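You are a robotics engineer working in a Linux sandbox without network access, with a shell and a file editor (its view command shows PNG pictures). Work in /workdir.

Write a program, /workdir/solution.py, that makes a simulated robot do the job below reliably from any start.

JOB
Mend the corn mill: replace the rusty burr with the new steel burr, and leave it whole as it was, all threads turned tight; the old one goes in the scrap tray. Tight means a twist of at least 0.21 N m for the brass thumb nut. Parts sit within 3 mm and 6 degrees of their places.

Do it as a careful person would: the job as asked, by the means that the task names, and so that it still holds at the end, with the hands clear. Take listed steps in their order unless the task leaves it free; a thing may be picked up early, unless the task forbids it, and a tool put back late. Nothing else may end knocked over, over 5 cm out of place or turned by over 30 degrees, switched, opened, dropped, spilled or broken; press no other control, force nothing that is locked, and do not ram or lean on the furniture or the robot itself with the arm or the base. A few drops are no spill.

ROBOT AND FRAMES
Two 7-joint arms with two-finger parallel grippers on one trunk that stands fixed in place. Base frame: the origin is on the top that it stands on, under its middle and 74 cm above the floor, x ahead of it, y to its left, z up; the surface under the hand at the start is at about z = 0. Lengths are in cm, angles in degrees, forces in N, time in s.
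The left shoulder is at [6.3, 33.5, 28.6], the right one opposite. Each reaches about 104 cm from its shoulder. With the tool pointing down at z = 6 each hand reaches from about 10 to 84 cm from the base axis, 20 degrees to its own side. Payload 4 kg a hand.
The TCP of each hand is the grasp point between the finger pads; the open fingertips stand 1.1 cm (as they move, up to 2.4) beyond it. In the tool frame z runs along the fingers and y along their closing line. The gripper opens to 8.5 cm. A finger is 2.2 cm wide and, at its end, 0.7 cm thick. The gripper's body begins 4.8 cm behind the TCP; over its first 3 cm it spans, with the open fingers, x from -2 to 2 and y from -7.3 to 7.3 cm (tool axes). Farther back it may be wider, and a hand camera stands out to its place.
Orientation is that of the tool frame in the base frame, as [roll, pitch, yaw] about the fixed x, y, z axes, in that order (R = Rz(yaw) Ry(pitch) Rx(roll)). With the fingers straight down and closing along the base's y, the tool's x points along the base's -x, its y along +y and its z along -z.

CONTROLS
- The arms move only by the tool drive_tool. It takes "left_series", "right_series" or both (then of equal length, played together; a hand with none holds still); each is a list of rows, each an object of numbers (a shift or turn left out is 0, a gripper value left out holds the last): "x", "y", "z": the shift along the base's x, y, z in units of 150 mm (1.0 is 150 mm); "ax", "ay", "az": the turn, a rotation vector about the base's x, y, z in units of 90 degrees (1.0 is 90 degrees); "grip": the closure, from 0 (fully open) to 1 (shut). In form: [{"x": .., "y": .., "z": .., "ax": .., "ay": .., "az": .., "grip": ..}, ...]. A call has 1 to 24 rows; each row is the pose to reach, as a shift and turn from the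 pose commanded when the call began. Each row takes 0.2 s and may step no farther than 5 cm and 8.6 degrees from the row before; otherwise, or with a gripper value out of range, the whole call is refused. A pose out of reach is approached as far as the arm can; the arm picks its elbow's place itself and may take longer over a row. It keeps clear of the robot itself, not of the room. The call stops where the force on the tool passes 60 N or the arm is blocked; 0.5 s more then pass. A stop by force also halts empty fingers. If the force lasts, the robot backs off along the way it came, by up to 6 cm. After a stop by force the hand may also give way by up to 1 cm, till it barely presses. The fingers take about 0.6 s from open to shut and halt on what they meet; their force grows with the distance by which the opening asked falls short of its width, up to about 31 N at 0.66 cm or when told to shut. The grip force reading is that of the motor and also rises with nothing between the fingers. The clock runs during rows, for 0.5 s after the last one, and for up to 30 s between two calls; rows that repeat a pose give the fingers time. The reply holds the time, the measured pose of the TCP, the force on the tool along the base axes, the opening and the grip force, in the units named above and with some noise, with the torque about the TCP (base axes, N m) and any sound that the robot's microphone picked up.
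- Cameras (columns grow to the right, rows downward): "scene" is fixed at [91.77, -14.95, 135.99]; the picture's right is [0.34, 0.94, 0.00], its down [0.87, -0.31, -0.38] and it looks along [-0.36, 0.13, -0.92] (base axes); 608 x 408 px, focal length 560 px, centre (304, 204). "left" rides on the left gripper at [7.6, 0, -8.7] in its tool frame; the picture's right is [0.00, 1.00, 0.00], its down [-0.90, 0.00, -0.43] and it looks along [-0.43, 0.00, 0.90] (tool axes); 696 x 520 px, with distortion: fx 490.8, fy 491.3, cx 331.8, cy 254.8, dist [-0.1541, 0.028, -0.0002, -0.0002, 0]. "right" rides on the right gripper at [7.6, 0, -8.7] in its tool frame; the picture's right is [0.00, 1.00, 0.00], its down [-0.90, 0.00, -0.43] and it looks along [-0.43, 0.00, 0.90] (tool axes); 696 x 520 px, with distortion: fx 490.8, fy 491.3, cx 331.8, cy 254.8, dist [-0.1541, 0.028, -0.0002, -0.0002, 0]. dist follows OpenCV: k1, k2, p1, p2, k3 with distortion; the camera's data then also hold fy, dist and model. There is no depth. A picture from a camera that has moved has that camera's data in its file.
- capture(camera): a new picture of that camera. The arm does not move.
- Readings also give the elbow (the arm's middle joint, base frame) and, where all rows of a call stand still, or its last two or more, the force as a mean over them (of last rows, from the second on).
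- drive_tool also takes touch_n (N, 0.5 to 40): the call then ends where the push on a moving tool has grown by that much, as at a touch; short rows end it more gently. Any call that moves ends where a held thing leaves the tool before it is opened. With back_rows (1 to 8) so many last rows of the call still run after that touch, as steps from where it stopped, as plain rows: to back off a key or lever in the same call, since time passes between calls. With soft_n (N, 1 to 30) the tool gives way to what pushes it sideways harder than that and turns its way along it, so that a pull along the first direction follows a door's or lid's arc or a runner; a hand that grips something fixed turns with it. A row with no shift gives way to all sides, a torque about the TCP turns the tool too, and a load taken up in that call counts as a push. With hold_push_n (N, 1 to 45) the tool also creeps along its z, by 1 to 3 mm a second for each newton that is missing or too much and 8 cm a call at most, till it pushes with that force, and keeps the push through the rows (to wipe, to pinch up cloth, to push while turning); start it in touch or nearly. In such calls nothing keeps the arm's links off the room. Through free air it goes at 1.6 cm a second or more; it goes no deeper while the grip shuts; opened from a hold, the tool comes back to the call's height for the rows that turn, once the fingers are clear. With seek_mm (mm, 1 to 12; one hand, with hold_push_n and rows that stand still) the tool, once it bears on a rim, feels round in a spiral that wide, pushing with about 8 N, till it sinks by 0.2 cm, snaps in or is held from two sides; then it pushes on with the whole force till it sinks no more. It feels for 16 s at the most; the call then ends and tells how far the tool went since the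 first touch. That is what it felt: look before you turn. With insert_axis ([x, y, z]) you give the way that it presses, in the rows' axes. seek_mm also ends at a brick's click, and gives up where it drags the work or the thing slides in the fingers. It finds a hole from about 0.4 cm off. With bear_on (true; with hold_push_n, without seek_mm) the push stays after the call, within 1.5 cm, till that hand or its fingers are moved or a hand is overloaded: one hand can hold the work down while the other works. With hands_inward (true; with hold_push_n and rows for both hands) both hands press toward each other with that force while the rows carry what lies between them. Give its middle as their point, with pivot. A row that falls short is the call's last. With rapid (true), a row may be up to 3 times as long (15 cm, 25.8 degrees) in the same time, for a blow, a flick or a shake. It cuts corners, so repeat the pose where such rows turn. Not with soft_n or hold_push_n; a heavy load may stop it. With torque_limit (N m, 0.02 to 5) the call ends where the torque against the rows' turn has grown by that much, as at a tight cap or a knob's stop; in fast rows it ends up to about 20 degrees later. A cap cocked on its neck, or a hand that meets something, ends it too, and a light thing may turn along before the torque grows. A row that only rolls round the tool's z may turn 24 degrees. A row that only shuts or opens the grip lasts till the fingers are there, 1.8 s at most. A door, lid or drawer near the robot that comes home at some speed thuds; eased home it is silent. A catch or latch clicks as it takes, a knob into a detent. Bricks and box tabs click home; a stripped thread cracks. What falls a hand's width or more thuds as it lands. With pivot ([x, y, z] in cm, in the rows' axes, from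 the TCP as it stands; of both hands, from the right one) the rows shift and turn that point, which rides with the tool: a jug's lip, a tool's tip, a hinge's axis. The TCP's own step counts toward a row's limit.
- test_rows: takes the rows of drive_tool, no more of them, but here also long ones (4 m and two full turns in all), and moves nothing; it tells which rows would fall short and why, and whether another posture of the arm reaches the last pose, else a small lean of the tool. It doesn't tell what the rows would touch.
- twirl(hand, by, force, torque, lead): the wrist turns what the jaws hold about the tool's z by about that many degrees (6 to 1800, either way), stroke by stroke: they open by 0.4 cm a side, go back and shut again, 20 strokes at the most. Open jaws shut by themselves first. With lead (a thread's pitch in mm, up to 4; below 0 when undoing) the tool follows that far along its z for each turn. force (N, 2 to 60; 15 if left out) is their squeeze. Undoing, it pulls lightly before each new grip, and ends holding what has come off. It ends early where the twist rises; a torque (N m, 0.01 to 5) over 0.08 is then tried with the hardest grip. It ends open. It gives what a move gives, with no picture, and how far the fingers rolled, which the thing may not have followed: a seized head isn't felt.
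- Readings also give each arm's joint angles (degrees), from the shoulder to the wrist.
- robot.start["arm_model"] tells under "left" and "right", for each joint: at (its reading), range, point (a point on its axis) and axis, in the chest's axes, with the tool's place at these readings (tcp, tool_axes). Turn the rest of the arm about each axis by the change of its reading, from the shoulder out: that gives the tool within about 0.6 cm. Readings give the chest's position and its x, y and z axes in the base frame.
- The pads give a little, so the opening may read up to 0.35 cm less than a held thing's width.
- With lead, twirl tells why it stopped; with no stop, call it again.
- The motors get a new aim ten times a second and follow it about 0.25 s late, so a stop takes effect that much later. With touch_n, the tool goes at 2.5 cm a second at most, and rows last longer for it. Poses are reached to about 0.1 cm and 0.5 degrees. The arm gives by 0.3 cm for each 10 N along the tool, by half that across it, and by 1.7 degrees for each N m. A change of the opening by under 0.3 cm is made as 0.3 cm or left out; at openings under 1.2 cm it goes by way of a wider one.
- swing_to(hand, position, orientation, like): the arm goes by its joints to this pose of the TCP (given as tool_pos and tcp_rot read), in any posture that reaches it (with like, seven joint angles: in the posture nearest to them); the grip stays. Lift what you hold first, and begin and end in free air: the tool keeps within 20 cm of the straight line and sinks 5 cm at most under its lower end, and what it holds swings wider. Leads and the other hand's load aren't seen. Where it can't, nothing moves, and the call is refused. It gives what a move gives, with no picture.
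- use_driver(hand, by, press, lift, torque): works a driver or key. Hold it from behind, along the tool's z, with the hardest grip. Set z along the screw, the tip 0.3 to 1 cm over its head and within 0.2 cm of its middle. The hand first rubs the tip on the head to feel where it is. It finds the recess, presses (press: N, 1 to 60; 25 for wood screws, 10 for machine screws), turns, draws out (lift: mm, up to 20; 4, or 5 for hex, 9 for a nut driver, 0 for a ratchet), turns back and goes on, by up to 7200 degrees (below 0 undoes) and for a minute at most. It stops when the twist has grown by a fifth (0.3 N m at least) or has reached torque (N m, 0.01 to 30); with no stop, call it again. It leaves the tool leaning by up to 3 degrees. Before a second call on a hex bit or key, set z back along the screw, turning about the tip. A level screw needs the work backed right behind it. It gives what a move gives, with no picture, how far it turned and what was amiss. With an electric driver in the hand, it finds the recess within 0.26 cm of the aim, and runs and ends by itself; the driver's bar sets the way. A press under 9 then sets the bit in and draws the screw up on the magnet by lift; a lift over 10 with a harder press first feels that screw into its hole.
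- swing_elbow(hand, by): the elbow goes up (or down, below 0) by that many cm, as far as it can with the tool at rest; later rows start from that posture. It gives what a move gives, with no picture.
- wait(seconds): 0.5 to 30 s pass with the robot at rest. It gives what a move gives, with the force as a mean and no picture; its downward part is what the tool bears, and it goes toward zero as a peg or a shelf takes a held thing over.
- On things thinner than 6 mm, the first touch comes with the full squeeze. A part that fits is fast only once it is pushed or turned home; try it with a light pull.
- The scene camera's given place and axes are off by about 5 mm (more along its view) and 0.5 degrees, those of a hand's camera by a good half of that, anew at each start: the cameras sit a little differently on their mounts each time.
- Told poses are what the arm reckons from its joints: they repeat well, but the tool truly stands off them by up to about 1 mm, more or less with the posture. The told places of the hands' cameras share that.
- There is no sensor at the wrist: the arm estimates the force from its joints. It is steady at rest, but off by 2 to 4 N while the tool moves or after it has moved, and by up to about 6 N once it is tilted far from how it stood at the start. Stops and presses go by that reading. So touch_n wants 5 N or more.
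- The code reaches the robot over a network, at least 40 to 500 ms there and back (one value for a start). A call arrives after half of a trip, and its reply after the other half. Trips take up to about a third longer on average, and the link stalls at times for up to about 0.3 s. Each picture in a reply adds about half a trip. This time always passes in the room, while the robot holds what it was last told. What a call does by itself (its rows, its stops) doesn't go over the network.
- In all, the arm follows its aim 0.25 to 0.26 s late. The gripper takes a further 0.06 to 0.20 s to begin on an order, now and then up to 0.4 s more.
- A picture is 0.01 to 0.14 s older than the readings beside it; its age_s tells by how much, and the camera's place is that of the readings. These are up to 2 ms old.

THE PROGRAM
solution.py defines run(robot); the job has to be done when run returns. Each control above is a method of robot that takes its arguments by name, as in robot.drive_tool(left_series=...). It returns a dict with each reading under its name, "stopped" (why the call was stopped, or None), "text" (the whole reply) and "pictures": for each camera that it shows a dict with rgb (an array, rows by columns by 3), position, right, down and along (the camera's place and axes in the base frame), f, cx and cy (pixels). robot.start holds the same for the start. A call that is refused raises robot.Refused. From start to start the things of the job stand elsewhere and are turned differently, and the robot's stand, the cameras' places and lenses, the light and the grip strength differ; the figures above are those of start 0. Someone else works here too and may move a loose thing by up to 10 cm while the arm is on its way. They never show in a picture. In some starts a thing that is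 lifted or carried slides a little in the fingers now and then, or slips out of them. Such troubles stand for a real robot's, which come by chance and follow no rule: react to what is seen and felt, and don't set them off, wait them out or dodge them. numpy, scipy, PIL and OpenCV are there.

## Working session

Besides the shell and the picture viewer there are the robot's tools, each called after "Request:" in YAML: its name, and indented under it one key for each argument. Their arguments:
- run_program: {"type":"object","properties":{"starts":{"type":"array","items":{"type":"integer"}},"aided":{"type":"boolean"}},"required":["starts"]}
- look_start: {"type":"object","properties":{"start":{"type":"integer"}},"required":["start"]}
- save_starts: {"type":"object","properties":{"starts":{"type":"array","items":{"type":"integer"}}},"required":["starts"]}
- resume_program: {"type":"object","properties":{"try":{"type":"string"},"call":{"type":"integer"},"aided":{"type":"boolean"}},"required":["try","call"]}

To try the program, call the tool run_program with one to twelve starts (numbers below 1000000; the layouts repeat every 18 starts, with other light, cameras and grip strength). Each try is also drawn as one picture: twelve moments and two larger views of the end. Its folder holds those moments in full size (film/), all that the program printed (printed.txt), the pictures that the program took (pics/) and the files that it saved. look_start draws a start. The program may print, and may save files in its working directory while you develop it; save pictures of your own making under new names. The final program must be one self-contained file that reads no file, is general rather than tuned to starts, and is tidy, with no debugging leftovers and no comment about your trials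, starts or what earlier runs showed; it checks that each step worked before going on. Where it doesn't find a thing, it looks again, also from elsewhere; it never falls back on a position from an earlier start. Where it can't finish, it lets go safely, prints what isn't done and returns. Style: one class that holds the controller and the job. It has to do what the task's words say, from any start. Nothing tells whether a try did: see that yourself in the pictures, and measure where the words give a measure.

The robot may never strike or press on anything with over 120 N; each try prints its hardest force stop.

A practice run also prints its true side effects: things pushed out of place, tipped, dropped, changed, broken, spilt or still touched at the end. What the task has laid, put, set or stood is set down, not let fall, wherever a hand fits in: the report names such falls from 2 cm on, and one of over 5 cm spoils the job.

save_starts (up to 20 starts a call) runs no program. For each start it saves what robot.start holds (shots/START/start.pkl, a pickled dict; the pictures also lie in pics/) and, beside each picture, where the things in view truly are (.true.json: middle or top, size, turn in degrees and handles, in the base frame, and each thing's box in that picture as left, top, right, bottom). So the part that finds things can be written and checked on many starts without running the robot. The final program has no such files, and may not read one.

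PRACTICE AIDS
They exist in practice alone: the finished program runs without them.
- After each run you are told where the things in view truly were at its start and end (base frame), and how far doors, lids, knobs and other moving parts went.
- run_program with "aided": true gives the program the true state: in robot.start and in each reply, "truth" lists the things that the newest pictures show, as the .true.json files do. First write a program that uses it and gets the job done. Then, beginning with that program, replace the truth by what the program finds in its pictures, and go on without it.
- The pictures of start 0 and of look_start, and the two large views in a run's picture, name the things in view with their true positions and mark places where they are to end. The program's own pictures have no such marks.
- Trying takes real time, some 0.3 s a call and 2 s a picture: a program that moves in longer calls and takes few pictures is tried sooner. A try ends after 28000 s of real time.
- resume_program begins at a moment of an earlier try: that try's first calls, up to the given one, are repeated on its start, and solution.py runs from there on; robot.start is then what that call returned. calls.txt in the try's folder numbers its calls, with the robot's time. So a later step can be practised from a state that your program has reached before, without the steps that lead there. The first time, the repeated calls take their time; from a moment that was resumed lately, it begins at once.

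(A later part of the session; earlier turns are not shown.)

```bash
cd /workdir && sed -n 1,420p src/b_job.py
```

```text
def plausible(fit):
    return fit.edges > 0.38 and fit.colours > 0.4


# ---------------------------------------------------------------- the hand, the parts and the room they need
# A post is [x, y, top, radius]; a ball is [x, y, z, radius].

SIDES = {'left': 1, 'right': -1}
SPINDLE_TOP, THREAD_START, LEAD = 17.4, 16.3, 0.125
TRAY_FLOOR, PLATE_TOP = 0.4, 0.7
TWISTS = (0.35, 0.35, 0.35, 0.31, 0.31, 0.27, 0.27)     # N m; the lower ones are for fingers that slip
CRANK_DRAG = 2.0                                        # how far the nut takes the crank round with it
ROBOT_POSTS = np.array([[6, 33, 99, 7], [6, -33, 99, 9], [-1, 0, 99, 4], [2, 0, 15, 7]], float)     # for the left arm
BURR_POSTS = [(0, 0, 2.2, 2.8)]
POSTS = {
    'nut': [(0, 0, 1.8, 1.6)],
    'crank': [(0, 0, 1.6, 1.4), *((x, 0, 1, 1) for x in (2.5, 4.2, 6, 7.7)), (10, 0, 5.4, 1.4)],
    'hopper': [(0, 0, 5.85, 6.2), (0, 0, 7.7, 1.4)],
    'steel burr': BURR_POSTS,
    'rusty burr': BURR_POSTS,
    'tray': [(x, y, 2.5, 2.7) for x in (-4.3, -1.4, 1.4, 4.3) for y in (-3.3, 0, 3.3)],
    'mill': [(0, 0, 7, 5), (0, 0, SPINDLE_TOP, 0.8), (0, -6, 5, 2.2), (0, -8, 4.2, 2),
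             *((x, y, 1.3, 1.9) for x in np.linspace(-5.9, 5.9, 6) for y in np.linspace(-4.4, 4.4, 5))],
    'leaflet': [(x, y + 1.5, min(26.5, 2 * y + 4), 1.8) for x in np.arange(-20, 21, 2.5) for y in np.arange(0, 17, 2.5)],
}


def part(seat, width, opening, height, sides, back=0.0, lean=0.0, spin=0.0):
    """A part's seat on the spindle, and its grasp: the TCP's height over its underside and distance behind
    its bore, the azimuths at which the pads lie flat on it, and how far it may spin in them."""
    return SimpleNamespace(seat=seat, width=width, opening=opening, height=height, sides=np.array(sides, float),
                           back=back, lean=lean, spin=spin)


# The spindle stands far above a seated burr, so the hand takes that from aslant.
BURR = part(6.2, 5.55, 6.6, 3.05, range(10, 360, 20), back=0.4, lean=33, spin=9)
BURR_FROM_ABOVE = part(6.2, 5.55, 6.6, 2.4, range(10, 360, 20), spin=9)
PARTS = {
    'nut': part(15.6, 3.0, 4.3, 2.9, range(0, 360, 15)),
    'crank': part(14.0, 1.6, 3.2, 2.5, [180], back=2.8, spin=5),
    'hopper': part(6.2, 2.45, 4.0, 7.8, [a + b for a in range(0, 360, 60) for b in (-7.5, 7.5)], spin=20),
    'steel burr': BURR,
    'rusty burr': BURR,
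}


def pose_of(p, azimuth, lean=0.0):
    return np.array([*p, azimuth, lean, 0.0])


def raised(pose, height, spin=0.0):
    return pose + [0, 0, height, spin, 0, 0]


def tool_axes(pose):
    return Rotation.from_euler('xyz', [180 + pose[5], -pose[4], pose[3]], degrees=True).as_matrix()


def hand_at(pose):
    return SimpleNamespace(p=pose[:3], R=tool_axes(pose))


def grasp_of(grip, at, azimuth):
    return pose_of(at.p - grip.back * unit(azimuth) + grip.height * UP, azimuth, grip.lean)


def grasps(grip, at):
    return [grasp_of(grip, at, azimuth) for azimuth in at.yaw + grip.sides]


def in_steps(start, stops, step=4.5, spin=8.0):
    """Poses from a start through some stops, at most a step and a spin apart."""
    poses = []
    for stop in stops:
        size = max(np.linalg.norm((stop - start)[:3]) / step, np.linalg.norm((stop - start)[3:]) / spin)
        poses += list(np.linspace(start, stop, int(np.ceil(size - 0.001)) + 1)[1:])
        start = stop
    return poses or [start]


def hand_balls(opening):
    y = opening / 2
    finger = np.array([(0, y + 0.2, 1.0, 1.1), (0, y + 0.7, -0.6, 1.4), (0, y + 1.6, -2.6, 1.8), (0, y / 2 + 3.4, -5.5, 2),
                       (0, 3, -7, 2.3), (6, 2.4, -15.3, 2.7)])
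    return np.vstack([finger, finger * [1, -1, 1, 1], (0, 0, -7, 2.3), (0, 0, -12, 4.2), (-4.3, 0, -10, 2.8),
                      (8.1, 0, -9.8, 2.7), (0, 0, -18, 4.8), (0, 0, -24, 4.8), (0, 0, -31, 5.5)])


def beside(points, posts):
    """The level distance of each point from each post."""
    return np.hypot(points[..., None, 0] - posts[:, 0], points[..., None, 1] - posts[:, 1]) - posts[:, 3]


def clearance(balls, posts):
    aside, above = beside(balls, posts), balls[:, None, 2] - posts[:, 2]
    distance = np.where((aside > 0) & (above > 0), np.hypot(aside, above), np.maximum(aside, above))
    return (distance - balls[:, None, 3]).min()


def excess(value, scale):
    return (np.maximum(value, 0) / scale) ** 2


def strain(shoulder, pose):
    """How awkward a pose is for an arm with its elbow up: cramped, stretched, or the wrist near a limit or straight."""
    fingers = tool_axes(pose)[:, 2]
    wrist = pose[:3] - 31 * fingers - shoulder
    reach, out = np.linalg.norm(wrist), unit(bearing(wrist))
    pitch = np.arcsin(wrist[2] / reach) - np.arccos(np.clip((reach ** 2 + 31.4 ** 2 - 42.1 ** 2) / (62.8 * reach), -1, 1))
    bend = np.degrees(np.arccos(np.clip(fingers @ (out * np.cos(pitch) + UP * np.sin(pitch)), -1, 1)))
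    backward = np.degrees(np.arcsin(np.clip(fingers @ (UP * np.cos(pitch) - out * np.sin(pitch)), -1, 1)))
    return (excess(33 - reach, 3) + excess(reach - 64, 4) + excess(bend - 90, 10) + excess(28 - bend, 6)
            + excess(backward + 10, 10) + excess(abs(pose[3] - bearing(wrist)) - 110, 40))


class MillMender:
    """The controller and the job. A step that goes wrong raises RuntimeError and is tried again."""

    def __init__(self, robot):
        self.robot, self.reply = robot, robot.start
        self.hand = self.shoulder = self.aim = None
        self.mount = np.zeros(6)            # the hand camera's offset from its told place
        self.first_sight = None             # the view in which the mill was found, and its place in that view
        self.at, self.mislaid = {}, set()   # where things stand, and which have to be looked for first
        self.spots = {}                     # where parts are laid aside
        self.held = self.hold = None        # the held part's name, and its place in the tool frame
        self.table = None                   # a map of the distance to the end of the bare top
        self.stroke = None                  # the azimuths between which the hand can turn over the spindle
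        self.run_down = 0.0                 # how far the nut has been turned on

    # ------------------------------------------------------------ moving

    def call(self, control, **arguments):
        reply = getattr(self.robot, control)(**arguments)
        if 't' in reply:
            self.reply = reply
        return reply

    def read(self, name):
        return self.reply[f'{self.hand}_{name}']

    def measured(self):
        roll, pitch, yaw = self.read('tcp_rot')
        return np.array([*self.read('tool_pos'), self.aim[3] + wrap(yaw - self.aim[3]), -pitch, wrap(roll - 180)])

    def outward(self, p):
        return bearing(p[:3] - self.shoulder)

    def series(self, poses, opening=None):
        """The rows that lead from the aim through some poses."""
        rows, last = [], np.zeros(3)
        grip = {} if opening is None else {'grip': float(np.clip(1 - opening / 8.53, 0, 1))}
        for pose in poses:
            spin = Rotation.from_matrix(tool_axes(pose) @ tool_axes(self.aim).T).as_rotvec(degrees=True)
            long_way = spin * (1 - 360 / max(np.linalg.norm(spin), 1e-9))
            last = spin if np.linalg.norm(spin - last) < np.linalg.norm(long_way - last) else long_way
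            values = np.r_[(pose - self.aim)[:3] / 15, last / 90].round(7).tolist()
            rows.append(dict(zip(('x', 'y', 'z', 'ax', 'ay', 'az'), values), **grip))
        return {f'{self.hand}_series': rows}

    def move(self, *stops, step=4.5, spin=8.0, opening=None, **feel):
        """Move through some stops. Returns False at a touch that was felt for; any other halt is a trouble."""
        poses = in_steps(self.aim, stops, step, spin)
        while poses:
            count = min(24, len(poses))
            while count > 1 and abs(poses[count - 1][3] - self.aim[3]) > 110 and np.any(poses[count - 1][4:] != self.aim[4:]):
                count -= 1
            stopped = self.call('drive_tool', **self.series(poses[:count], opening), **feel)['stopped']
            self.aim, poses = poses[count - 1], poses[count:]
            off = self.measured() - self.aim
            short = np.linalg.norm(off[:3]) > 0.7 or np.linalg.norm(off[3:]) > 5
            if stopped or short:
                self.aim = self.measured()
            self.check_hold()
            if (stopped or short) and not feel:
                raise RuntimeError(stopped or 'the arm fell short')
            if stopped or short:
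                return False
        return True

    def jaws(self, opening):
        self.call('drive_tool', **self.series([self.aim], opening))
        return self.read('gripper_width')

    def reachable(self, stops):
        poses = in_steps(self.aim, stops, 200, 60)
        return len(poses) <= 24 and f'{self.hand} hand would fall short' not in self.call('test_rows', **self.series(poses))

    def use(self, hand):
        """Work with one hand, lifted clear; the other waits high up at its own side."""
        shifts = {}
        for name, side in SIDES.items():
            p = np.array(self.reply[f'{name}_tool_pos'])
            shifts[name] = max(46 - p[2], 0) * UP if name == hand else [36, 46 * side, 52] - p
        count = int(max(map(np.linalg.norm, shifts.values())) / 4.8) + 1
        self.call('drive_tool', **{f'{name}_series': [dict(zip('xyz', (shift * (k + 1) / count / 15).tolist()))
                                                      for k in range(count)] for name, shift in shifts.items()})
        self.hand, self.shoulder = hand, np.array([6.3, 33.5 * SIDES[hand], 28.6])
        self.take_bearings()

    def take_bearings(self):
        """Aim where the hand is, with its azimuth counted from the arm's outward direction."""
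        self.aim = pose_of(self.shoulder, self.outward(np.array(self.read('tool_pos'))))
        self.aim = self.measured()

    def swing_over(self, p):
        """Swing into a plain posture, with the camera looking straight down on a place."""
        azimuth = float(self.outward(p))
        self.call('swing_to', hand=self.hand, position=[float(p[0]), float(p[1]), 46.0], orientation=[180, -25, azimuth],
                  like=[-SIDES[self.hand] * azimuth, 15, 0, 80, 0, 70, 0])
        self.take_bearings()
        self.check_hold()

    def regroup(self):
        """Rise clear of everything and swing over the middle of the work."""
        mill = self.at['mill']
        if self.aim[2] < 40:
            nearer = np.array([*(0.75 * self.aim[:2] + 0.25 * mill.p[:2]), 41, *self.aim[3:]])
            self.move(*self.route([nearer], self.read('gripper_width')))
        self.swing_over(mill.p + 8 * unit(mill.yaw))

    # ------------------------------------------------------------ planning

    def posts(self, site=None):
        """What stands in the way, leaving out the things at the site that is being worked on."""
        things = [spread_out(POSTS[name], at) for name, at in self.at.items()
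                  if site is None or np.linalg.norm((at.p - site)[:2]) > 1.5]
        return np.vstack([ROBOT_POSTS * [1, SIDES[self.hand], 1, 1], *things])

    def route(self, stops, opening):
        """A way through some stops that arches over whatever stands in between."""
        body, posts = hand_balls(opening), self.posts()
        posts = posts[posts[:, 2] < 40]
        if self.held:
            body = np.vstack([body, spread_out([(x, y, r, r) for x, y, _, r in POSTS[self.held]], self.hold)])
        way, corners = [self.aim], [0]
        for stop in stops:
            way += in_steps(way[-1], [stop], 1.5)
            corners.append(len(way) - 1)
        way = np.array(way)
        for pose in way:
            balls = spread_out(body, hand_at(pose))
            room = balls[:, 3:] + 1.3
            pose[2] += np.where(beside(balls, posts) < room, posts[:, 2] + room - balls[:, 2:3], 0).max(initial=0)
        peaks = [0]
        while peaks[-1] < len(way) - 1:
            rises = way[peaks[-1] + 1:, 2] - way[peaks[-1], 2]
            slopes = rises / np.arange(1, len(rises) + 1)
            peaks.append(peaks[-1] + 1 + np.flatnonzero(slopes > slopes.max() - 1e-6)[-1])
        way[:, 2] = np.interp(np.arange(len(way)), peaks, way[peaks, 2])
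        way = [self.aim, *way[sorted({*peaks, *corners})], stops[-1]]
        return [a for a, b in zip(way[1:-1], way) if np.abs(a - b).max() > 0.05 and np.abs(a - way[-1]).max() > 0.05] + way[-1:]

    def way_over(self, pose, height, opening):
        """The easiest way to a height over a pose from which the arm can go down to it, or None."""
        end = raised(pose, height)
        halfway = (self.aim + end) / 2 * [1, 1, 1, 1, 0, 0]
        over_mill = pose_of(self.at['mill'].p + 30 * UP, halfway[3])
        ways = [self.route(stops, opening) for stops in ([end], [halfway, end], [over_mill, end])]
        ways.sort(key=lambda way: sum(1 + min(strain(self.shoulder, a), 20) for a in in_steps(self.aim, way)))
        if self.held:
            # Going straight up and down leaves only the clear top under a part.
            top = max(stop[2] for stop in ways[0])
            ways.insert(0, [*(raised(stop, top - stop[2]) for stop in (self.aim, *ways[0])), end])
        return next((way for way in ways if self.reachable(way + [pose])), None)

    def ranked(self, poses, opening, posts):
        """Costs and poses, the easiest and roomiest first, wound either way round; those that don't fit are left out."""
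        body, rated = hand_balls(opening), []
        for pose in poses:
            room, out = clearance(spread_out(body, hand_at(pose)), posts), self.outward(pose)
            for azimuth in out + wrap(pose[3] - out) + np.array([0, -360, 360]):
                wound = raised(pose, 0, azimuth - pose[3])
                if room > -0.7 and abs(azimuth - out) < 200 and abs(azimuth - self.aim[3]) < 350:
                    cost = strain(self.shoulder, wound) + strain(self.shoulder, raised(wound, 8)) + excess(2 - room, 0.6)
                    rated.append((cost, wound))
        return sorted(rated, key=lambda entry: entry[0] + abs(entry[1][3] - self.aim[3]) / 150)

    def travel(self, poses, height=0.0, site=None, opening=None):
        """Go to a height over the handiest of some poses, and return that pose."""
        width = opening or self.read('gripper_width')
        if abs(self.read('joint angles')[4]) > 105:
            self.regroup()
        elif self.read('elbow')[2] < 42:
            self.call('swing_elbow', hand=self.hand, by=8)
        for first_try in (True, False):
            for _, pose in self.ranked(poses, width, self.posts(site))[:10]:
                way = self.way_over(pose, height, width)
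                if way:
                    self.move(*way, opening=opening)
                    return pose
            if first_try:
                self.regroup()
        raise RuntimeError('the arm finds no way there')

    def map_table(self, views):
        """Map the top round the mill, a cell to a cm: how far it is from each cell to where no wood was seen."""
        cells = np.dstack([*np.meshgrid(np.arange(-45, 46), np.arange(-45, 46)), np.zeros((91, 91))]) + self.at['mill'].p
        wood = np.any([labels_at(view, project(view, cells)) & WOOD for view in views], axis=0).astype(np.uint8)
        wood = cv2.morphologyEx(cv2.medianBlur(wood, 3), cv2.MORPH_CLOSE, np.ones((4, 4), np.uint8), borderValue=0)
        self.table = SimpleNamespace(cells=cells, room=cv2.distanceTransform(wood, cv2.DIST_L2, 5))

    def choose_spot(self, name):
        """A place on the bare top near the mill, with room to set a part down and to take it up again."""
        mill, grip, cells = self.at['mill'], PARTS[name], self.table.cells
        posts = np.vstack([self.posts()] + [spread_out(POSTS[other], at) for other, at in self.spots.items()])
        room = np.minimum(self.table.room, beside(cells, posts).min(axis=2)).astype(np.float32)
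        places, options = cells[::2, ::2].reshape(-1, 3), []
        reach = np.linalg.norm((places - self.shoulder)[:, :2], axis=1)
        from_other_arm = np.linalg.norm((places - self.shoulder * [1, -1, 1])[:, :2], axis=1)
        effort = (np.linalg.norm(places - mill.p, axis=1) / 10 + excess(33 - reach, 3) + excess(reach - 64, 3)
                  + excess(21 - from_other_arm, 2))
        if 'steel burr' in self.at and name != 'steel burr':
            effort += excess(9 + POSTS[name][0][3] - np.linalg.norm(places - self.at['steel burr'].p, axis=1), 4)
        for spin in range(-150, 181, 30) if name == 'crank' else [0]:
            feet = spread_out(POSTS[name], placing((0, 0, 0), mill.yaw + spin))
            free = (read_at(room, (places[:, None] + feet[:, :3] - cells[0, 0])[..., :2]) - feet[:, 3]).min(axis=1)
            costs = effort + excess(4.5 - free, 1.6) + abs(spin) / 150
            options += [(costs[k], placing(places[k], mill.yaw + spin)) for k in np.argsort(costs)[:60] if free[k] > 1.2]
        options = [(cost + best[0], at, best[1]) for cost, at in options
                   for best in self.ranked(grasps(grip, at)[::1 if name == 'crank' else 2], grip.opening + 1, posts)[:1]]
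        options.sort(key=lambda option: option[0])
        while options:
            _, at, pose = options[0]
            if self.way_over(pose, 7, grip.opening):
                self.spots[name] = at
                return
            options = [other for other in options if np.linalg.norm((other[2] - pose) * [1, 1, 0, 0.1, 0, 0]) > 4]
        raise RuntimeError(f'there is no room for the {name}')

    # ------------------------------------------------------------ looking

    def look(self):
        view = remounted(view_of(self.call('capture', camera=self.hand)['pictures'][self.hand]), self.mount)
        hide_fingers(view, hand_at(self.measured()), self.read('gripper_width'))
        return view

    def look_at_scene(self):
        return view_of(self.call('capture', camera='scene')['pictures']['scene'])

    def look_down_on(self, p, side=0.0):
        """Look at a place from above and to one side, or else from wherever the arm can get to."""
        def poses(spins):
            at_place = [pose_of(p, self.outward(p) + side + spin, lean) for spin in spins for lean in (5, 20, 35)]
            return [pose - np.pad(29 * tool_axes(pose)[:, 2], (0, 3)) for pose in at_place]

        if not self.works(self.travel, poses((0, -30, 30))):
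            self.works(self.travel, poses(range(60, 301, 30)))
        return self.look()

    def on_spindle(self, at):
        return at.p[2] > 5 and np.linalg.norm((at.p - self.at['mill'].p)[:2]) < 1

    def within(self, name, p, half_size):
        return name in self.at and np.all(abs((p - self.at[name].p) @ self.at[name].R)[:2] < half_size)

    def floor_under(self, p):
        return TRAY_FLOOR if self.within('tray', p, (5, 4)) else PLATE_TOP if self.within('mill', p, (7.5, 6)) else 0.0

    def sight(self, name, view, guess, reach):
        """Look for a thing within reach of a guess, along the spindle or over the top, and note where it is."""
        thing = SHAPES[name]
        if self.on_spindle(guess):
            droop = 14 if name == 'crank' else 5
            fit = search([view], thing, guess, [0.2, 0.2, reach, 1, droop, 25 * reach], guess.yaw)
            seat = PARTS[name].seat
            p = self.at['mill'].p + (seat if fit.p[2] < seat + 0.25 else fit.p[2]) * UP
        else:
            fit = search([view], thing, guess, [reach, reach, 0, 0, 0, 180])
            floor = self.floor_under(fit.p) if name in PARTS else 0.0
            if floor != guess.p[2]:
                fit = search([view], thing, placing([*fit.p[:2], floor], fit.yaw), [1, 1, 0, 0, 0, 180])
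            p = fit.p
        if plausible(fit):
            self.at[name] = placing(p, fit.yaw)
            self.mislaid.discard(name)
        return plausible(fit)

    def where(self, name):
        """Where a thing is. A mislaid one is looked for where it was last, from several sides, and then all round."""
        if name in self.at and name not in self.mislaid:
            return self.at[name]
        mill = self.at['mill']
        last = self.at.pop(name, None) or placing(mill.p + 15 * unit(mill.yaw))
        guesses = [(placing(last.p * [1, 1, 0]), 25)]
        if name in PARTS and np.linalg.norm((last.p - mill.p)[:2]) < 4:
            length = SPINDLE_TOP - PARTS[name].seat + 1
            guesses.insert(0, (placing(mill.p + (SPINDLE_TOP + 0.5 - length / 2) * UP, last.yaw), length / 2))
        outlooks = [(last.p * [1, 1, 0.5], side, guesses) for side in (0, 90, -90)]
        outlooks += [(p, 0, [(placing(p), 25)]) for p in (mill.p + 22 * unit(mill.yaw + a) for a in (0, 60, 180, 120))]
        try:
            for p, side, near in outlooks:
                view = self.look_down_on(p, side)
                if any(self.sight(name, view, *guess) for guess in near):
                    return self.at[name]
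                if side and self.sight(name, self.look_at_scene(), mill, 50):
                    return self.at[name]
            raise RuntimeError(f'the {name} is nowhere to be seen')
        finally:
            self.at.setdefault(name, last)

    def confirm(self, name, leeway):
        """Look again at a thing. It is a trouble if it is gone, or has moved by more than the leeway."""
        before = self.at[name]
        if not self.sight(name, self.look(), before, 0.8 if self.on_spindle(before) else 11):
            self.mislaid.add(name)
            raise RuntimeError(f'the {name} is not where it was')
        at = self.at[name]
        spin = wrap(at.yaw - before.yaw, SHAPES[name].period) if SHAPES[name].period else 0.0
        self.at[name] = placing(at.p, before.yaw + spin)
        if np.linalg.norm(at.p - before.p) > leeway or abs(spin) > 15 * leeway:
            raise RuntimeError(f'the {name} has moved')
        return self.at[name]

    # ------------------------------------------------------------ handling

    def held_at(self):
        hand = hand_at(self.measured())
```

```bash
cd /workdir && sed -n 420,1000p src/b_job.py
```

```text
        hand = hand_at(self.measured())
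        R = hand.R @ self.hold.R
        return SimpleNamespace(p=hand.p + hand.R @ self.hold.p, R=R, yaw=bearing(R[:, 0]))

    def hold_as(self, at):
        hand = hand_at(self.measured())
        self.hold = SimpleNamespace(p=(at.p - hand.p) @ hand.R, R=hand.R.T @ at.R)

    def holding(self, p, yaw):
        """The pose that holds the part upright at a place."""
        R = turn(yaw * UP) @ self.hold.R.T
        roll, pitch, azimuth = Rotation.from_matrix(R).as_euler('xyz', degrees=True)
        return np.array([*(p - R @ self.hold.p), self.aim[3] + wrap(azimuth - self.aim[3]), -pitch, wrap(roll - 180)])

    def check_hold(self):
        name = self.held
        if name and ('left the tool' in (self.reply['stopped'] or '') or self.read('gripper_width') < PARTS[name].width - 0.6):
            at = self.held_at()
            self.at[name], self.held = placing(at.p, at.yaw), None
            self.mislaid.add(name)
            raise RuntimeError(f'the {name} has slipped out of the fingers')

    def gauge(self):
        """Measure how the held part sits in the fingers; tells whether it was seen there."""
        views, thing, guess, spin = [self.look()], SHAPES[self.held], self.held_at(), PARTS[self.held].spin
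        for slide, tilt in ((0.8, 10), (1.6, 25)):
            fit = search(views, thing, guess, [slide, 0.3, slide, 1, tilt, spin], self.aim[3])
            if abs(fit.x[4]) < 2.5:
                fit = refine(views, thing, guess, [0.4, 0.15, 0.4, 0, 0, spin / 2], self.aim[3], fit.x[:6] * [1, 1, 1, 0, 0, 1])
            if plausible(fit):
                self.hold_as(fit)
                return True
        return False

    def reach_for(self, name, grip, poses):
        """Bring the open fingers round a part, with a look from higher up and another at the last moment."""
        at = self.at[name]
        grasp = self.travel(poses, 7, at.p, grip.opening + 1)
        side = grasp[3] - at.yaw
        for height, leeway in ((2.5, 1.5), (0.0, 1.0)):
            at = self.confirm(name, leeway)
            grasp = grasp_of(grip, at, at.yaw + side)
            if height:
                self.move(raised(grasp, height), opening=grip.opening)
        self.move(raised(grasp, 2))
        if not self.move(grasp, step=1.0, touch_n=10) and self.aim[2] > grasp[2] + 0.3:
            raise RuntimeError(f'the fingers met something at the {name}')

    def pinch(self, name):
        if abs(self.jaws(0) - PARTS[name].width) > 0.3:
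            raise RuntimeError(f'the fingers did not close on the {name}')

    def lift(self):
        at = self.held_at()
        self.move(raised(self.aim, max(SPINDLE_TOP + 1.5 - at.p[2], 0) if self.on_spindle(at) else 3), step=1.5)

    def take(self, name, grip=None):
        if self.held == name:
            return
        grip = grip or PARTS[name]
        self.reach_for(name, grip, grasps(grip, self.where(name)))
        self.pinch(name)
        self.hold_as(self.at[name])
        self.hold.p[1], self.held = 0.0, name
        if not self.gauge():
            self.held = None
            raise RuntimeError(f'the {name} does not sit right in the fingers')
        del self.at[name]
        self.lift()

    def carry(self, p, yaws, height):
        """Bring the held part to a height over a place, turned as suits the arm best; returns its yaw."""
        pose = self.travel([self.holding(p, yaw) for yaw in yaws], height, p)
        return bearing((tool_axes(pose) @ self.hold.R)[:, 0])

    def lower(self, floor):
        """Let the held part down till it is borne; tells whether that was at the height expected."""
        for _ in range(3):
            before = self.held_at().p[2]
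            borne = not self.move(raised(self.aim, floor - 0.4 - before), step=0.6, touch_n=7)
            self.gauge()
            if self.held_at().p[2] < floor + (0.45 if borne else 0.15):
                return True
            if self.held_at().p[2] > before - 0.2:
                break
        return False

    def let_go(self, p):
        """Open on a part that stands at a place, draw back and see that it has stayed."""
        name, self.held = self.held, None
        self.at[name] = placing(p, self.held_at().yaw)
        self.jaws(PARTS[name].opening)
        self.move(raised(self.aim, 7))
        return self.confirm(name, 1.5)

    def set_down(self, p, yaw):
        self.gauge()
        self.move(self.holding(p + 3 * UP, yaw))
        if not self.lower(p[2]):
            return False
        self.let_go(p)
        return True

    def ease_on(self, seat, yaw):
        """Slide the held part down the spindle, feeling for the bore and then for the flats where it sticks."""
        if self.lower(seat):
            return True
        self.call('drive_tool', **self.series([self.aim] * 3), hold_push_n=10, seek_mm=2.5, insert_axis=[0, 0, -1])
        self.aim = self.measured()
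        if self.lower(seat):
            return True
        for spin in (7, -7, 14, -14, 21, -21) if self.held in ('steel burr', 'crank') else ():
            p = self.held_at().p + 0.3 * UP
            self.move(raised(self.aim, 0.3), self.holding(p, yaw + spin))
            if self.lower(seat):
                return True
        return False

    # ------------------------------------------------------------ the job

    def outlooks(self):
        """Views of the top, each with the place and the reach to search: the scene camera's first, then the hands'."""
        ahead = placing((45, 0, 0))
        yield view_of(self.robot.start['pictures']['scene']), ahead, 55
        for hand in SIDES:
            self.use(hand)
        yield self.look_at_scene(), ahead, 55
        for hand, side in SIDES.items():
            self.use(hand)
            for azimuth in (-20, 25, 65):
                p = self.shoulder * [1, 1, 0] + 48 * unit(-side * azimuth)
                self.swing_over(p)
                yield self.look(), placing(p), 35

    def find_mill(self):
        """Find the mill and the leaflet, and choose the arm that reaches the one without passing over the other."""
        for view, guess, reach in self.outlooks():
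            if self.sight('mill', view, guess, reach):
                break
        else:
            raise RuntimeError('the mill is nowhere to be seen')
        mill = self.at['mill']
        self.first_sight = view, mill.p
        self.sight('leaflet', view, mill, 55)

        def hindrance(hand):
            arm = np.linspace([6.3, 33.5 * SIDES[hand], 0], mill.p, 20)
            blocked = 'leaflet' in self.at and beside(arm, spread_out(POSTS['leaflet'], self.at['leaflet'])).min() < 3
            return abs(np.linalg.norm(arm[0] - mill.p) - 50) + 20 * blocked

        self.use(min(SIDES, key=hindrance))

    def measure_mill(self):
        """Measure the mill from several sides, which also tells how the hand's camera really sits, and take stock."""
        self.mount, rough = np.zeros(6), self.at['mill']
        self.regroup()
        views = [self.look()]
        if not self.sight('mill', views[0], rough, 5):
            raise RuntimeError('the hand does not see the mill')
        if not self.sight('leaflet', views[0], self.at.get('leaflet', rough), 8 if 'leaflet' in self.at else 55):
            self.sight('leaflet', self.look_at_scene(), rough, 55)
        mill = self.at['mill']
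        over = pose_of(mill.p + 27 * UP, self.outward(mill.p))
        self.move(over)
        low = raised(over, PARTS['nut'].seat + PARTS['nut'].height - 27)
        spans = [next((a for a in way * np.array([150, 125, 100, 75]) if self.reachable([low, raised(low, 0, a)])), way * 50)
                 for way in (-1, 1)]
        self.stroke = over[3] + np.array(spans)
        for height, spin in ((0, spans[1] * 2 / 3), (0, 0), (-3, spans[0] / 2), (-3, spans[0])):
            self.move(raised(over, height, spin))
            views.append(self.look())
        fit = refine(views, SHAPES['mill'], mill, [0.5, 0.5, 0.1, 0, 0, 2], mount_doubt=[0.25] * 6,
                     reaches=(14, 12, 10, 8, 6, 4, 3, 2, 2))
        if not plausible(fit):
            raise RuntimeError('the views of the mill do not agree')
        self.mount, self.at['mill'] = fit.x[6:], placing(fit.p * [1, 1, 0], fit.yaw)
        mill, views = self.at['mill'], [remounted(view, self.mount) for view in views]
        first_view, first_place = self.first_sight
        first_view = remounted(first_view, np.pad((mill.p - first_place) @ first_view.R, (0, 3)))
        for name in ('nut', 'crank', 'hopper', 'rusty burr'):
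            self.at[name] = placing(mill.p + PARTS[name].seat * UP, mill.yaw)
        for name in ('tray', 'steel burr'):
            if not any(self.sight(name, view, mill, 45) for view in (views[0], first_view)):
                self.mislaid.add(name)
        self.map_table(views)

    def make_room(self):
        for name in ('tray', 'steel burr'):
            self.where(name)
        self.spots = {}
        for name in ('hopper', 'crank', 'nut'):
            self.choose_spot(name)

    def reach_for_nut(self, azimuth):
        grip = PARTS['nut']
        self.reach_for('nut', grip, [grasp_of(grip, self.where('nut'), azimuth)])

    def turn_nut(self, start, end, **feel):
        """One stroke of the wrist that follows the thread; the fingers first go back to its start."""
        level = pose_of([*self.at['mill'].p[:2], self.aim[2]], self.aim[3])
        if abs(self.aim[3] - start) > 5:
            self.jaws(3.9)
        if np.any(level != self.aim):
            self.move(level)
        if abs(self.aim[3] - start) > 5:
            self.move(raised(level, 0, start - level[3]), spin=23.5)
        self.pinch('nut')
        return self.move(raised(self.aim, LEAD * (end - start) / 360, end - start), spin=20, **feel)

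    def undo_nut(self):
        """Turn the nut up its thread till a light pull lifts it off."""
        if self.held or not self.on_spindle(self.where('nut')):
            return
        grip = PARTS['nut']
        self.reach_for_nut(self.stroke[0])
        while self.aim[2] - grip.height < THREAD_START + 0.7:
            self.turn_nut(*self.stroke)
            level = self.aim
            if level[2] - grip.height > THREAD_START + 0.08:
                if self.move(raised(level, 0.7), step=0.25, touch_n=7):
                    self.hold_as(placing(self.aim[:3] - grip.height * UP))
                    self.held = 'nut'
                    del self.at['nut']
                    return
                self.move(level)
        raise RuntimeError('the nut does not come off')

    def lay_aside(self, name, grip=None):
        if name not in self.spots:
            self.choose_spot(name)
        spot = self.spots[name]
        if not self.held and np.linalg.norm(self.where(name).p - spot.p) < 1.5:
            return
        self.take(name, grip)
        yaw = self.carry(spot.p, [spot.yaw] if name == 'crank' else range(0, 360, 15), 3.5)
        if not self.set_down(spot.p, yaw):
            self.table.room[np.linalg.norm(self.table.cells - spot.p, axis=2) < 5 + POSTS[name][0][3]] = 0
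            del self.spots[name]
            raise RuntimeError(f'something lies where the {name} was to go')

    def scrap(self):
        """Lay the rusty burr in the middle of the tray."""
        name = 'rusty burr'
        self.where('tray')
        if not self.held and self.floor_under(self.where(name).p) == TRAY_FLOOR:
            return
        self.take(name)
        yaw = self.carry(self.at['tray'].p + TRAY_FLOOR * UP, range(0, 360, 10), 8)
        self.move(self.holding(self.confirm('tray', 2).p + 3.9 * UP, yaw))
        if not self.set_down(self.confirm('tray', 2).p + TRAY_FLOOR * UP, yaw):
            raise RuntimeError('the burr did not reach the floor of the tray')
        if self.floor_under(self.at[name].p) != TRAY_FLOOR:
            raise RuntimeError('the burr is not in the tray')

    def seated(self, name, seat):
        at = self.where(name)
        askew = abs(wrap(at.yaw - self.at['mill'].yaw - CRANK_DRAG)) if name == 'crank' else 0
        return self.on_spindle(at) and at.p[2] < seat + 0.35 and askew < 2.8

    def cramped(self, name):
        """Whether the burr lies where the slanting hand can't well get at it."""
        at = self.at[name]
        options = self.ranked(grasps(BURR, at), BURR.opening + 1, self.posts(at.p))
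        return not self.on_spindle(at) and min((cost for cost, _ in options), default=99) > 8

    def install(self, name):
        """Put a part on the spindle, turned as it was; the nut comes to rest on the start of its thread."""
        mill, period = self.at['mill'], SHAPES[name].period
        seat = THREAD_START if name == 'nut' else PARTS[name].seat
        if not self.held and self.seated(name, seat):
            return
        if not self.held and name == 'steel burr' and self.cramped(name):
            self.lay_aside(name, BURR_FROM_ABOVE)
        if self.held and abs(self.holding(mill.p, 0)[4]) < PARTS[name].lean / 2:
            self.lay_aside(name)
        self.take(name)
        yaw = self.carry(mill.p + seat * UP, mill.yaw + np.arange(0, 360, period or 15), SPINDLE_TOP + 1.5 - seat)
        for height in (0.9, 0.5):
            self.gauge()
            self.move(self.holding(mill.p + (SPINDLE_TOP + height) * UP, yaw), step=1.0)
        if not self.ease_on(seat, yaw):
            raise RuntimeError(f'the {name} does not go down the spindle')
        if name == 'crank':
            self.move(self.holding(self.held_at().p, mill.yaw + CRANK_DRAG))
        self.let_go(mill.p + seat * UP)
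        self.spots.pop(name, None)
        if not self.seated(name, seat):
            raise RuntimeError(f'the {name} does not sit on its seat')

    def run_nut_down(self):
        """Turn the nut on in long strokes, stopping well short of its seat."""
        span = self.stroke[1] - self.stroke[0]
        self.install('nut')
        self.reach_for_nut(self.stroke[1])
        while self.run_down + span < 360 * (THREAD_START - PARTS['nut'].seat - 0.05) / LEAD:
            self.run_down += span
            if not self.turn_nut(*self.stroke[::-1], torque_limit=0.45):
                break
        self.at['nut'] = placing(self.aim[:3] - PARTS['nut'].height * UP)
        self.jaws(PARTS['nut'].opening)
        self.move(raised(self.aim, 7))

    def tighten_nut(self):
        """Twirl the nut till it bears the twist twice over."""
        self.reach_for_nut(self.stroke @ [0.3, 0.7])
        tight = 0
        for twist in TWISTS:
            reply = self.call('twirl', hand=self.hand, by=540, force=20, torque=twist, lead=10 * LEAD)
            self.take_bearings()
            tight = tight + 1 if 'torque asked' in (reply['stopped'] or '') else 0
            if tight == 2:
                break
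        self.move(raised(self.aim, 7))
        if tight < 2 or self.confirm('nut', 1).p[2] > PARTS['nut'].seat:
            raise RuntimeError('the nut is not tight on its seat')

    def inspect(self):
        """See that the old burr is still in the tray and the mill whole, and end with the hand high up."""
        self.mislaid.add('tray')
        self.where('tray')
        self.confirm('rusty burr', 11)
        self.scrap()
        mill = self.at['mill']
        if not plausible(refine([self.look_down_on(mill.p + 4 * UP)], SHAPES['mill'], mill, [0.2, 0.2, 0.1, 0, 0, 2])):
            raise RuntimeError('the mill does not look whole')

    def recover(self):
        """Get the hand, with the part that it holds, clear of the work."""
        if self.held:
            self.lift()
        elif self.hand and self.aim[2] < 26:
            if self.read('grasp_force') > 5:
                self.jaws(self.read('gripper_width') + 1)
            self.move(raised(self.aim, 7))

    def give_up(self):
        """Set down what is held, and draw back."""
        if self.held:
            self.attempt(self.lay_aside, self.held)
        self.works(self.recover)

    def works(self, step, *arguments):
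        try:
            step(*arguments)
        except (RuntimeError, self.robot.Refused) as trouble:
            print(f'Trouble: {trouble}')
            return False
        return True

    def attempt(self, *step):
        for _ in range(8):
            if self.works(*step):
                return True
            self.works(self.recover)
        return False

    def run(self):
        steps = [('find the mill', self.find_mill), ('measure the mill', self.measure_mill),
                 ('find room for the parts', self.make_room), ('undo the nut', self.undo_nut),
                 *((f'take the {name} off', self.lay_aside, name) for name in ('nut', 'crank', 'hopper')),
                 ('put the rusty burr in the tray', self.scrap),
                 *((f'fit the {name}', self.install, name) for name in ('steel burr', 'hopper', 'crank')),
                 ('screw the nut on', self.run_nut_down), ('tighten the nut', self.tighten_nut),
                 ('check the work', self.inspect)]
        for index, (_, *step) in enumerate(steps):
            if not self.attempt(*step):
                self.give_up()
                print('Not done: ' + ', '.join(title for title, *_ in steps[index:]) + '.')
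                return
        print('The mill is mended.')


def run(robot):
    MillMender(robot).run()
```

```bash
cd /workdir && ls dev runs && cat dev/build.sh dev/wrap.py dev/x_drop.py && cat dev/t_fall.py
```

```text
dev:
base.py
build.sh
cal.pkl
cal2.pkl
crop.py
dims.pkl
dims.py
dims2.py
dims3.py
dry.py
e1.py
e2.py
e3.py
e4.py
e5.py
e6.py
e8.py
e9.py
fit0.py
log.py
mont.py
mot.py
pics.py
proxy.py
q1.py
q2.py
q3.py
q4.py
q5.py
q6.py
q7.py
q8.py
start1.pkl
t_fall.py
t_hand.py
t_re.py
t_scene.py
tags.py
vis.py
vt.py
wrap.py
x_drop.py
x_torque.py

runs:
002_start1
003_start1
004_start1
005_start1
006_start1
007_start1
008_start0
008_start10
008_start16
008_start6
009_start0
009_start1
009_start10
009_start11
009_start13
009_start14
009_start16
009_start2
009_start3
009_start5
009_start6
009_start8
010_start0
010_start1
010_start10
010_start12
010_start13
010_start16
010_start2
010_start3
010_start4
010_start6
010_start7
010_start9
011_start18
011_start19
011_start20
011_start21
011_start22
011_start23
011_start26
011_start28
011_start29
011_start31
011_start33
011_start34
012_start36
012_start37
012_start38
012_start39
012_start40
012_start41
012_start42
012_start43
012_start44
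012_start45
012_start46
012_start47
#!/bin/sh
cd /workdir
if [ "$1" = final ]; then cat src/a_vision.py src/b_job.py > solution.py; else shift; cat src/a_vision.py src/b_job.py dev/wrap.py "$@" > solution.py; fi
python -m py_compile solution.py && rm -rf __pycache__


# ======== development only: log of calls, pictures and fits ========
import pickle as _pk, time as _tm, sys as _sys
_N={'nut':'brass thumb nut','crank':'mill crank','hopper':'mill hopper','rusty burr':'rusty burr','steel burr':'steel burr','tray':'scrap','leaflet':'leaflet','mill':'mill hopper'}
def _true(truth,name):
    T={t['name']:t for t in truth or []}
    if _N[name] not in T: return None
    t=T[_N[name]]; yaw=t['yaw']
    if name=='tray': return placing(np.array(t['top'])*[1,1,0],yaw)
    c=np.array(t['centre'],float)
    if name=='leaflet': return placing(c*[1,1,0]-9.65*unit(yaw+90),yaw)
    if name=='mill': return placing(c*[1,1,0],yaw)
    if name=='crank':
        s=np.radians(t['tilt']); c=c-(4.9*np.cos(s)+2.7*np.sin(s))*unit(yaw)-[0,0,2.7*np.cos(s)-4.9*np.sin(s)]
    else: c[2]-={'nut':0.9,'hopper':3.85}.get(name,1.1)
    a=placing(c,yaw); a.tilt=t['tilt']; return a
_TR=open('trace.txt','w'); _S=SimpleNamespace(job=None,truth=None)
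def _say(*a): print(*a,file=_TR,flush=True)
def _stack():
    f=_sys._getframe(2); o=[]; name=''
    while f:
        if f.f_locals.get('self') is _S.job and f.f_code.co_name not in('call','attempt','works','run','<genexpr>','<listcomp>','look'):
            o.append(f.f_code.co_name); name=name or (f.f_locals.get('name') if f.f_code.co_name not in('use',) else '') or ''
        f=f.f_back
    return '.'.join(o[::-1])+(':'+name.replace(' ','_') if name else '')
def _r(v,n=2): return ' '.join(f'{x:.{n}f}' for x in v)
class _Log:
    def __init__(self, robot):
        self._r=robot; self.Refused,self.start,self._n,self._f=robot.Refused,robot.start,0,open('log.pkl','wb')
        self._rec('start',{},robot.start,'start')
    def _rec(self,name,k,rep,tag):
        pics={c:dict(p,rgb=cv2.imencode('.png',np.ascontiguousarray(p['rgb']),[cv2.IMWRITE_PNG_COMPRESSION,1])[1].tobytes()) for c,p in rep.get('pictures',{}).items()}
        if pics: _S.truth=rep.get('truth')
        _pk.dump(dict(n=self._n,name=name,args=k,tag=tag,cpu=_tm.process_time(),wall=_tm.time(),rep=dict(rep,pictures=pics),mount=None if _S.job is None else _S.job.mount),self._f); self._f.flush()
    def __getattr__(self,name):
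        def f(**k):
            tag=_stack()
            try: rep=getattr(self._r,name)(**k)
            except self.Refused as e:
                _say(self._n,tag,name,'REFUSED',e); raise
            if name!='test_rows': self._n+=1
            self._rec(name,k,rep,tag); h=_S.job.hand or 'right'
            if name=='test_rows':
                if 'every row' not in rep['text']: _say('    test',tag,rep['text'][:200])
            elif 't' in rep:
                e=rep[h+'_tcp_rot']; extra=[x for x in rep['text'][rep['text'].find('chest axes'):].split('\n')[1:] if not x.startswith('stopped')]
                _say(f"{self._n} t{rep['t']:.0f} {tag} {'' if name=='drive_tool' else name} [{_r(rep[h+'_tool_pos'])} | {e[2]:.0f} {-e[1]:.1f} {wrap(e[0]-180):.1f}] F{_r(rep[h+'_force'],0)} Mz{rep[h+'_moment'][2]} w{rep[h+'_gripper_width']} J{_r(rep[h+'_joint angles'],0)} e{rep[h+'_elbow'][2]:.0f} {(rep['stopped'] or '')[:110]} {extra or ''}")
            else: _say(self._n,'PIC',tag)
            return rep
        return f
_plausible=plausible
def plausible(fit):
    L=_sys._getframe(1).f_locals; name=L.get('name') if _sys._getframe(1).f_code.co_name=='sight' else _S.job.held or 'mill'
    if not getattr(fit,'said',0):
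        fit.said=1; t=_true(_S.truth,name); per=SHAPES[name].period
        _say(f"      fit {name} [{_r(fit.p)}] yaw {fit.yaw:.1f} tilt {fit.tilt:.1f} e{fit.edges:.2f} c{fit.colours:.2f}"+('' if _plausible(fit) else ' NO')+(f" ERR {_r(fit.p-t.p)} yaw {wrap(fit.yaw-t.yaw,per) if per else 0:.1f} true tilt {t.tilt}" if t else '')+(' mount '+_r(fit.x[6:]) if fit.x[6:].any() else ''))
    return _plausible(fit)
_print=print
def print(*a,**k):
    if 'file' not in k: _print('!!!',*a,file=_TR,flush=True); _print(f"t{_S.job.reply['t']:.0f}",end=' ')
    _print(*a,**k)
_choose=MillMender.choose_spot
def _choose2(self,name):
    _choose(self,name); _say('   SPOT',name,_r(self.spots[name].p,0),round(self.spots[name].yaw))
MillMender.choose_spot=_choose2
def _after(job): pass
def run(robot):
    _S.job=J=MillMender(_Log(robot)); J.run(); _after(J); print(f'cpu {_tm.process_time():.0f}')

# ---- experiment: drop each part on purpose and photograph it
import os as _os
_NUM=int(_os.getcwd().rsplit('start',1)[-1]) if 'start' in _os.getcwd() else int(_os.environ.get('S',0))
_S.drop=None
_series=MillMender.series
def _series2(self,poses,opening=None):
    out=_series(self,poses,opening)
    if _S.drop is not None and _sys._getframe(1).f_code.co_name=='move' and 'carry' in _stack():
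        rows=out[f'{self.hand}_series']; k=min(_S.drop,len(rows)-1); _S.drop=None
        for r in rows[k:]: r['grip']=float(1-(PARTS[self.held].width+0.8)/8.53)
        del rows[k+5:]; _say('   DROP',self.held,'row',k,_r(poses[k]))
        self.held=None; self.call('drive_tool',**out); self.aim=self.measured(); raise RuntimeError('dropped')
    return out
MillMender.series=_series2
def _photo(J,name):
    mill=J.at['mill']; J.works(J.recover); J.jaws(8.5)
    vs=[J.look_down_on(mill.p+5*UP,s) for s in (70,-70)]; J.look_at_scene()
    t=[x for x in _S.truth or [] if x['name']==_N[name]]; _say('   TRUE',name,t,'mill',_r(mill.p),round(mill.yaw))
    if t: p=np.array(t[0]['centre'])
    else:
        fs=[search([v],SHAPES[name],placing(mill.p),[25,25,0,0,0,180]) for v in vs]; p=max(fs,key=lambda f:f.colours+f.edges).p
    _say('   AT',name,_r((p-mill.p)@mill.R))
    if np.linalg.norm((p-mill.p)[:2])>5 and p[2]>-5: J.at['junk '+name]=placing(p*[1,1,0]); POSTS['junk '+name]=[(0,0,{'hopper':12,'crank':5.5}.get(name,3),{'hopper':7,'crank':6}.get(name,2.5))]
    if p[2]>-5:
        for s in (0,80,-80):
            poses=[pose_of(p,J.outward(p)+s+a,l) for a in(0,-25,25) for l in(0,15,30)]
            if J.works(J.travel,[q-np.pad(13*tool_axes(q)[:,2],(0,3)) for q in poses]): J.look()
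    return p
def run(robot):
    _S.job=J=MillMender(_Log(robot)); rng=np.random.default_rng(_NUM)
    for step in (J.find_mill,J.measure_mill,J.make_room,J.undo_nut): J.attempt(step)
    for name,k in (('nut',_NUM%4),('crank',rng.integers(0,4)),('hopper',rng.integers(0,4)),('rusty burr',rng.integers(0,4)),('steel burr',rng.integers(1,6))):
        _S.drop=k
        J.works(*((J.scrap,) if name=='rusty burr' else (J.install,name) if name=='steel burr' else (J.lay_aside,name)))
        if _S.drop is not None or J.held: _say('   NOT DROPPED',name); break
        p=_photo(J,name)
        if name=='crank' and p[2]>8 or name=='hopper' and p[2]>8:
            J.at[name]=placing(J.at['mill'].p+PARTS[name].seat*UP,J.at['mill'].yaw); J.mislaid.add(name)
            if p[2]<PARTS[name].seat or not J.works(J.lay_aside,name): break
    print('end')
"""fit all lies on logged pictures of fallen parts"""
from vt import *
def hv(run,ns):
    last=None; out={}; LF={}
    for l in open(f'/workdir/runs/{run}/trace.txt'):
        if 'fit leaflet' in l and ' NO' not in l: w=l.replace('[',' ').replace(']',' ').split(); LF[run]=placing([float(x) for x in w[2:5]],float(w[6]))
    for e in readlog(run):
        r=e['rep']
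        if 't' in r: last=r
        if r.get('pictures') and e['n'] in ns and e['name']=='capture':
            h=list(r['pictures'])[0]; v=view_of(pic(e))
            if h!='scene':
                v=remounted(v,e['mount'])
                v.hand=SimpleNamespace(p=np.array(last[h+'_tool_pos']),R=Rotation.from_euler('xyz',last[h+'_tcp_rot'],degrees=True).as_matrix()); v.w=last[h+'_gripper_width']
                hide_fingers(v,v.hand,v.w)
            v.truth=r.get('truth')
            B=[np.vstack([ring(r,z,12)[:,:3]+[x,y,0] for z in range(0,31,3)]) for x,y,r in((6,33,6),(6,-33,6),(0,0,4))]
            if LF.get(run) is not None: B+=[spread_out([(x,0,0)+k*LEAFLET_LEAN for x in np.linspace(-21,21,15) for k in np.linspace(0.06,1,10)],LF[run])]
            v=top_only(v,B)
            v.n=e['n']; out[v.n]=v
    return [out[n] for n in ns]
MID={'nut':(0,0,0.9),'crank':(4.9,0,2.7),'hopper':(0,0,3.85),'steel burr':(0,0,1.1),'rusty burr':(0,0,1.1)}
CASES=[('012_start39','nut',[102,104,107,109,111],(22.4,-21.5)),('012_start42','nut',[54,56,59,61,64],(57.7,0.2)),('012_start41','nut',[54,56,59,61,136],(52,-30)),
 ('012_start37','nut',[54,59,61,64,85,87],(48.5,-19.7)),('012_start43','nut',[54,56,59,61,83],(55.9,-13.4)),
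 ('012_start37','crank',[80,82,85,87,89],(58,-16)),('012_start46','crank',[78,80,83,85,87],(29,17)),('012_start39','crank',[83,85,88],(50,27)),('012_start47','crank',[123,125],(56,-11)),
 ('012_start46','hopper',[101,103,106,108,110],(3.5,-22)),('012_start47','hopper',[118,120,123,125,127],(47,-7)),('012_start42','hopper',[122,127,129,131],(25,-9.5)),('012_start39','hopper',[102,107,109,111],(28,-30)),
 ('012_start38','hopper',[124,126,129,131],(41,-2.6)),('012_start37','hopper',[103,105,108,110],(39,-16)),
 ('012_start37','rusty burr',[127,132,134],(57,-27)),('012_start37','steel burr',[151,153,156,158],(51,-37))]
def overlay2(v,thing,f,im):
    uv,_,seen=edges_in(v,thing.edges,f.p,f.R)
    for a in uv[seen]: cv2.circle(im,tuple(map(int,a*8)),6,(0,255,0),-1,cv2.LINE_AA,3)
def lies(view,name,xy,reach):
    out=[]
    for thing in [SHAPES[name],*FALLEN[name]]:
        rest=getattr(thing,'rest',placing((0,0,0)))
        f=search([view],thing,place_of(rest.p+[*xy,0],rest.R),[reach,reach,0,0,0,180])
        f=max(f,search([view],thing,f,[6,6,0,0,0,180]),key=merit)
        g=search([view],thing,f,[1.5,1.5,thing.size/4,20,20,10])
        out.append((thing,rest,f,g))
    return out
if __name__=='__main__':
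  ims=[]
  for run,name,ns,xy in CASES:
    if sys.argv[1] not in name: continue
    for v in hv(run,ns):
        T=[t for t in v.truth or [] if t['name']==N[name]]; t0=time.time()
        L=lies(v,name,np.array(xy)+[5,-4],20)
        thing,rest,f,g=max(L,key=lambda l:max(merit(l[2]),merit(l[3])-0.1)); b=g if merit(g)-0.1>merit(f) else f
        c=b.p+b.R@MID[name]
        print(run[4:],v.n,name,' | '.join(f"{r.tilt:.0f}: {f.edges:.2f} {f.colours:.2f} > {g.edges:.2f} {g.colours:.2f}" for _,r,f,g in L),f"=> {b.tilt:.0f}",(T[0]['tilt'],(c-T[0]['centre']).round(1)) if T else c.round(1),f'{time.time()-t0:.0f}s')
        im=v.image.astype(np.uint8); overlay2(v,thing,b,im); uv=project(v,c[None])[0]; s=int(min(400,(SHAPES[name].size*2+2)*490/np.linalg.norm(c-v.p)*1.5))
        ims.append(cv2.resize(cv2.getRectSubPix(im,(s,s),tuple(np.clip(uv,0,690).astype(float))),(300,300),interpolation=cv2.INTER_CUBIC))
  sheet(ims,6,1,f'/workdir/view/f_{sys.argv[1]}.png')
```

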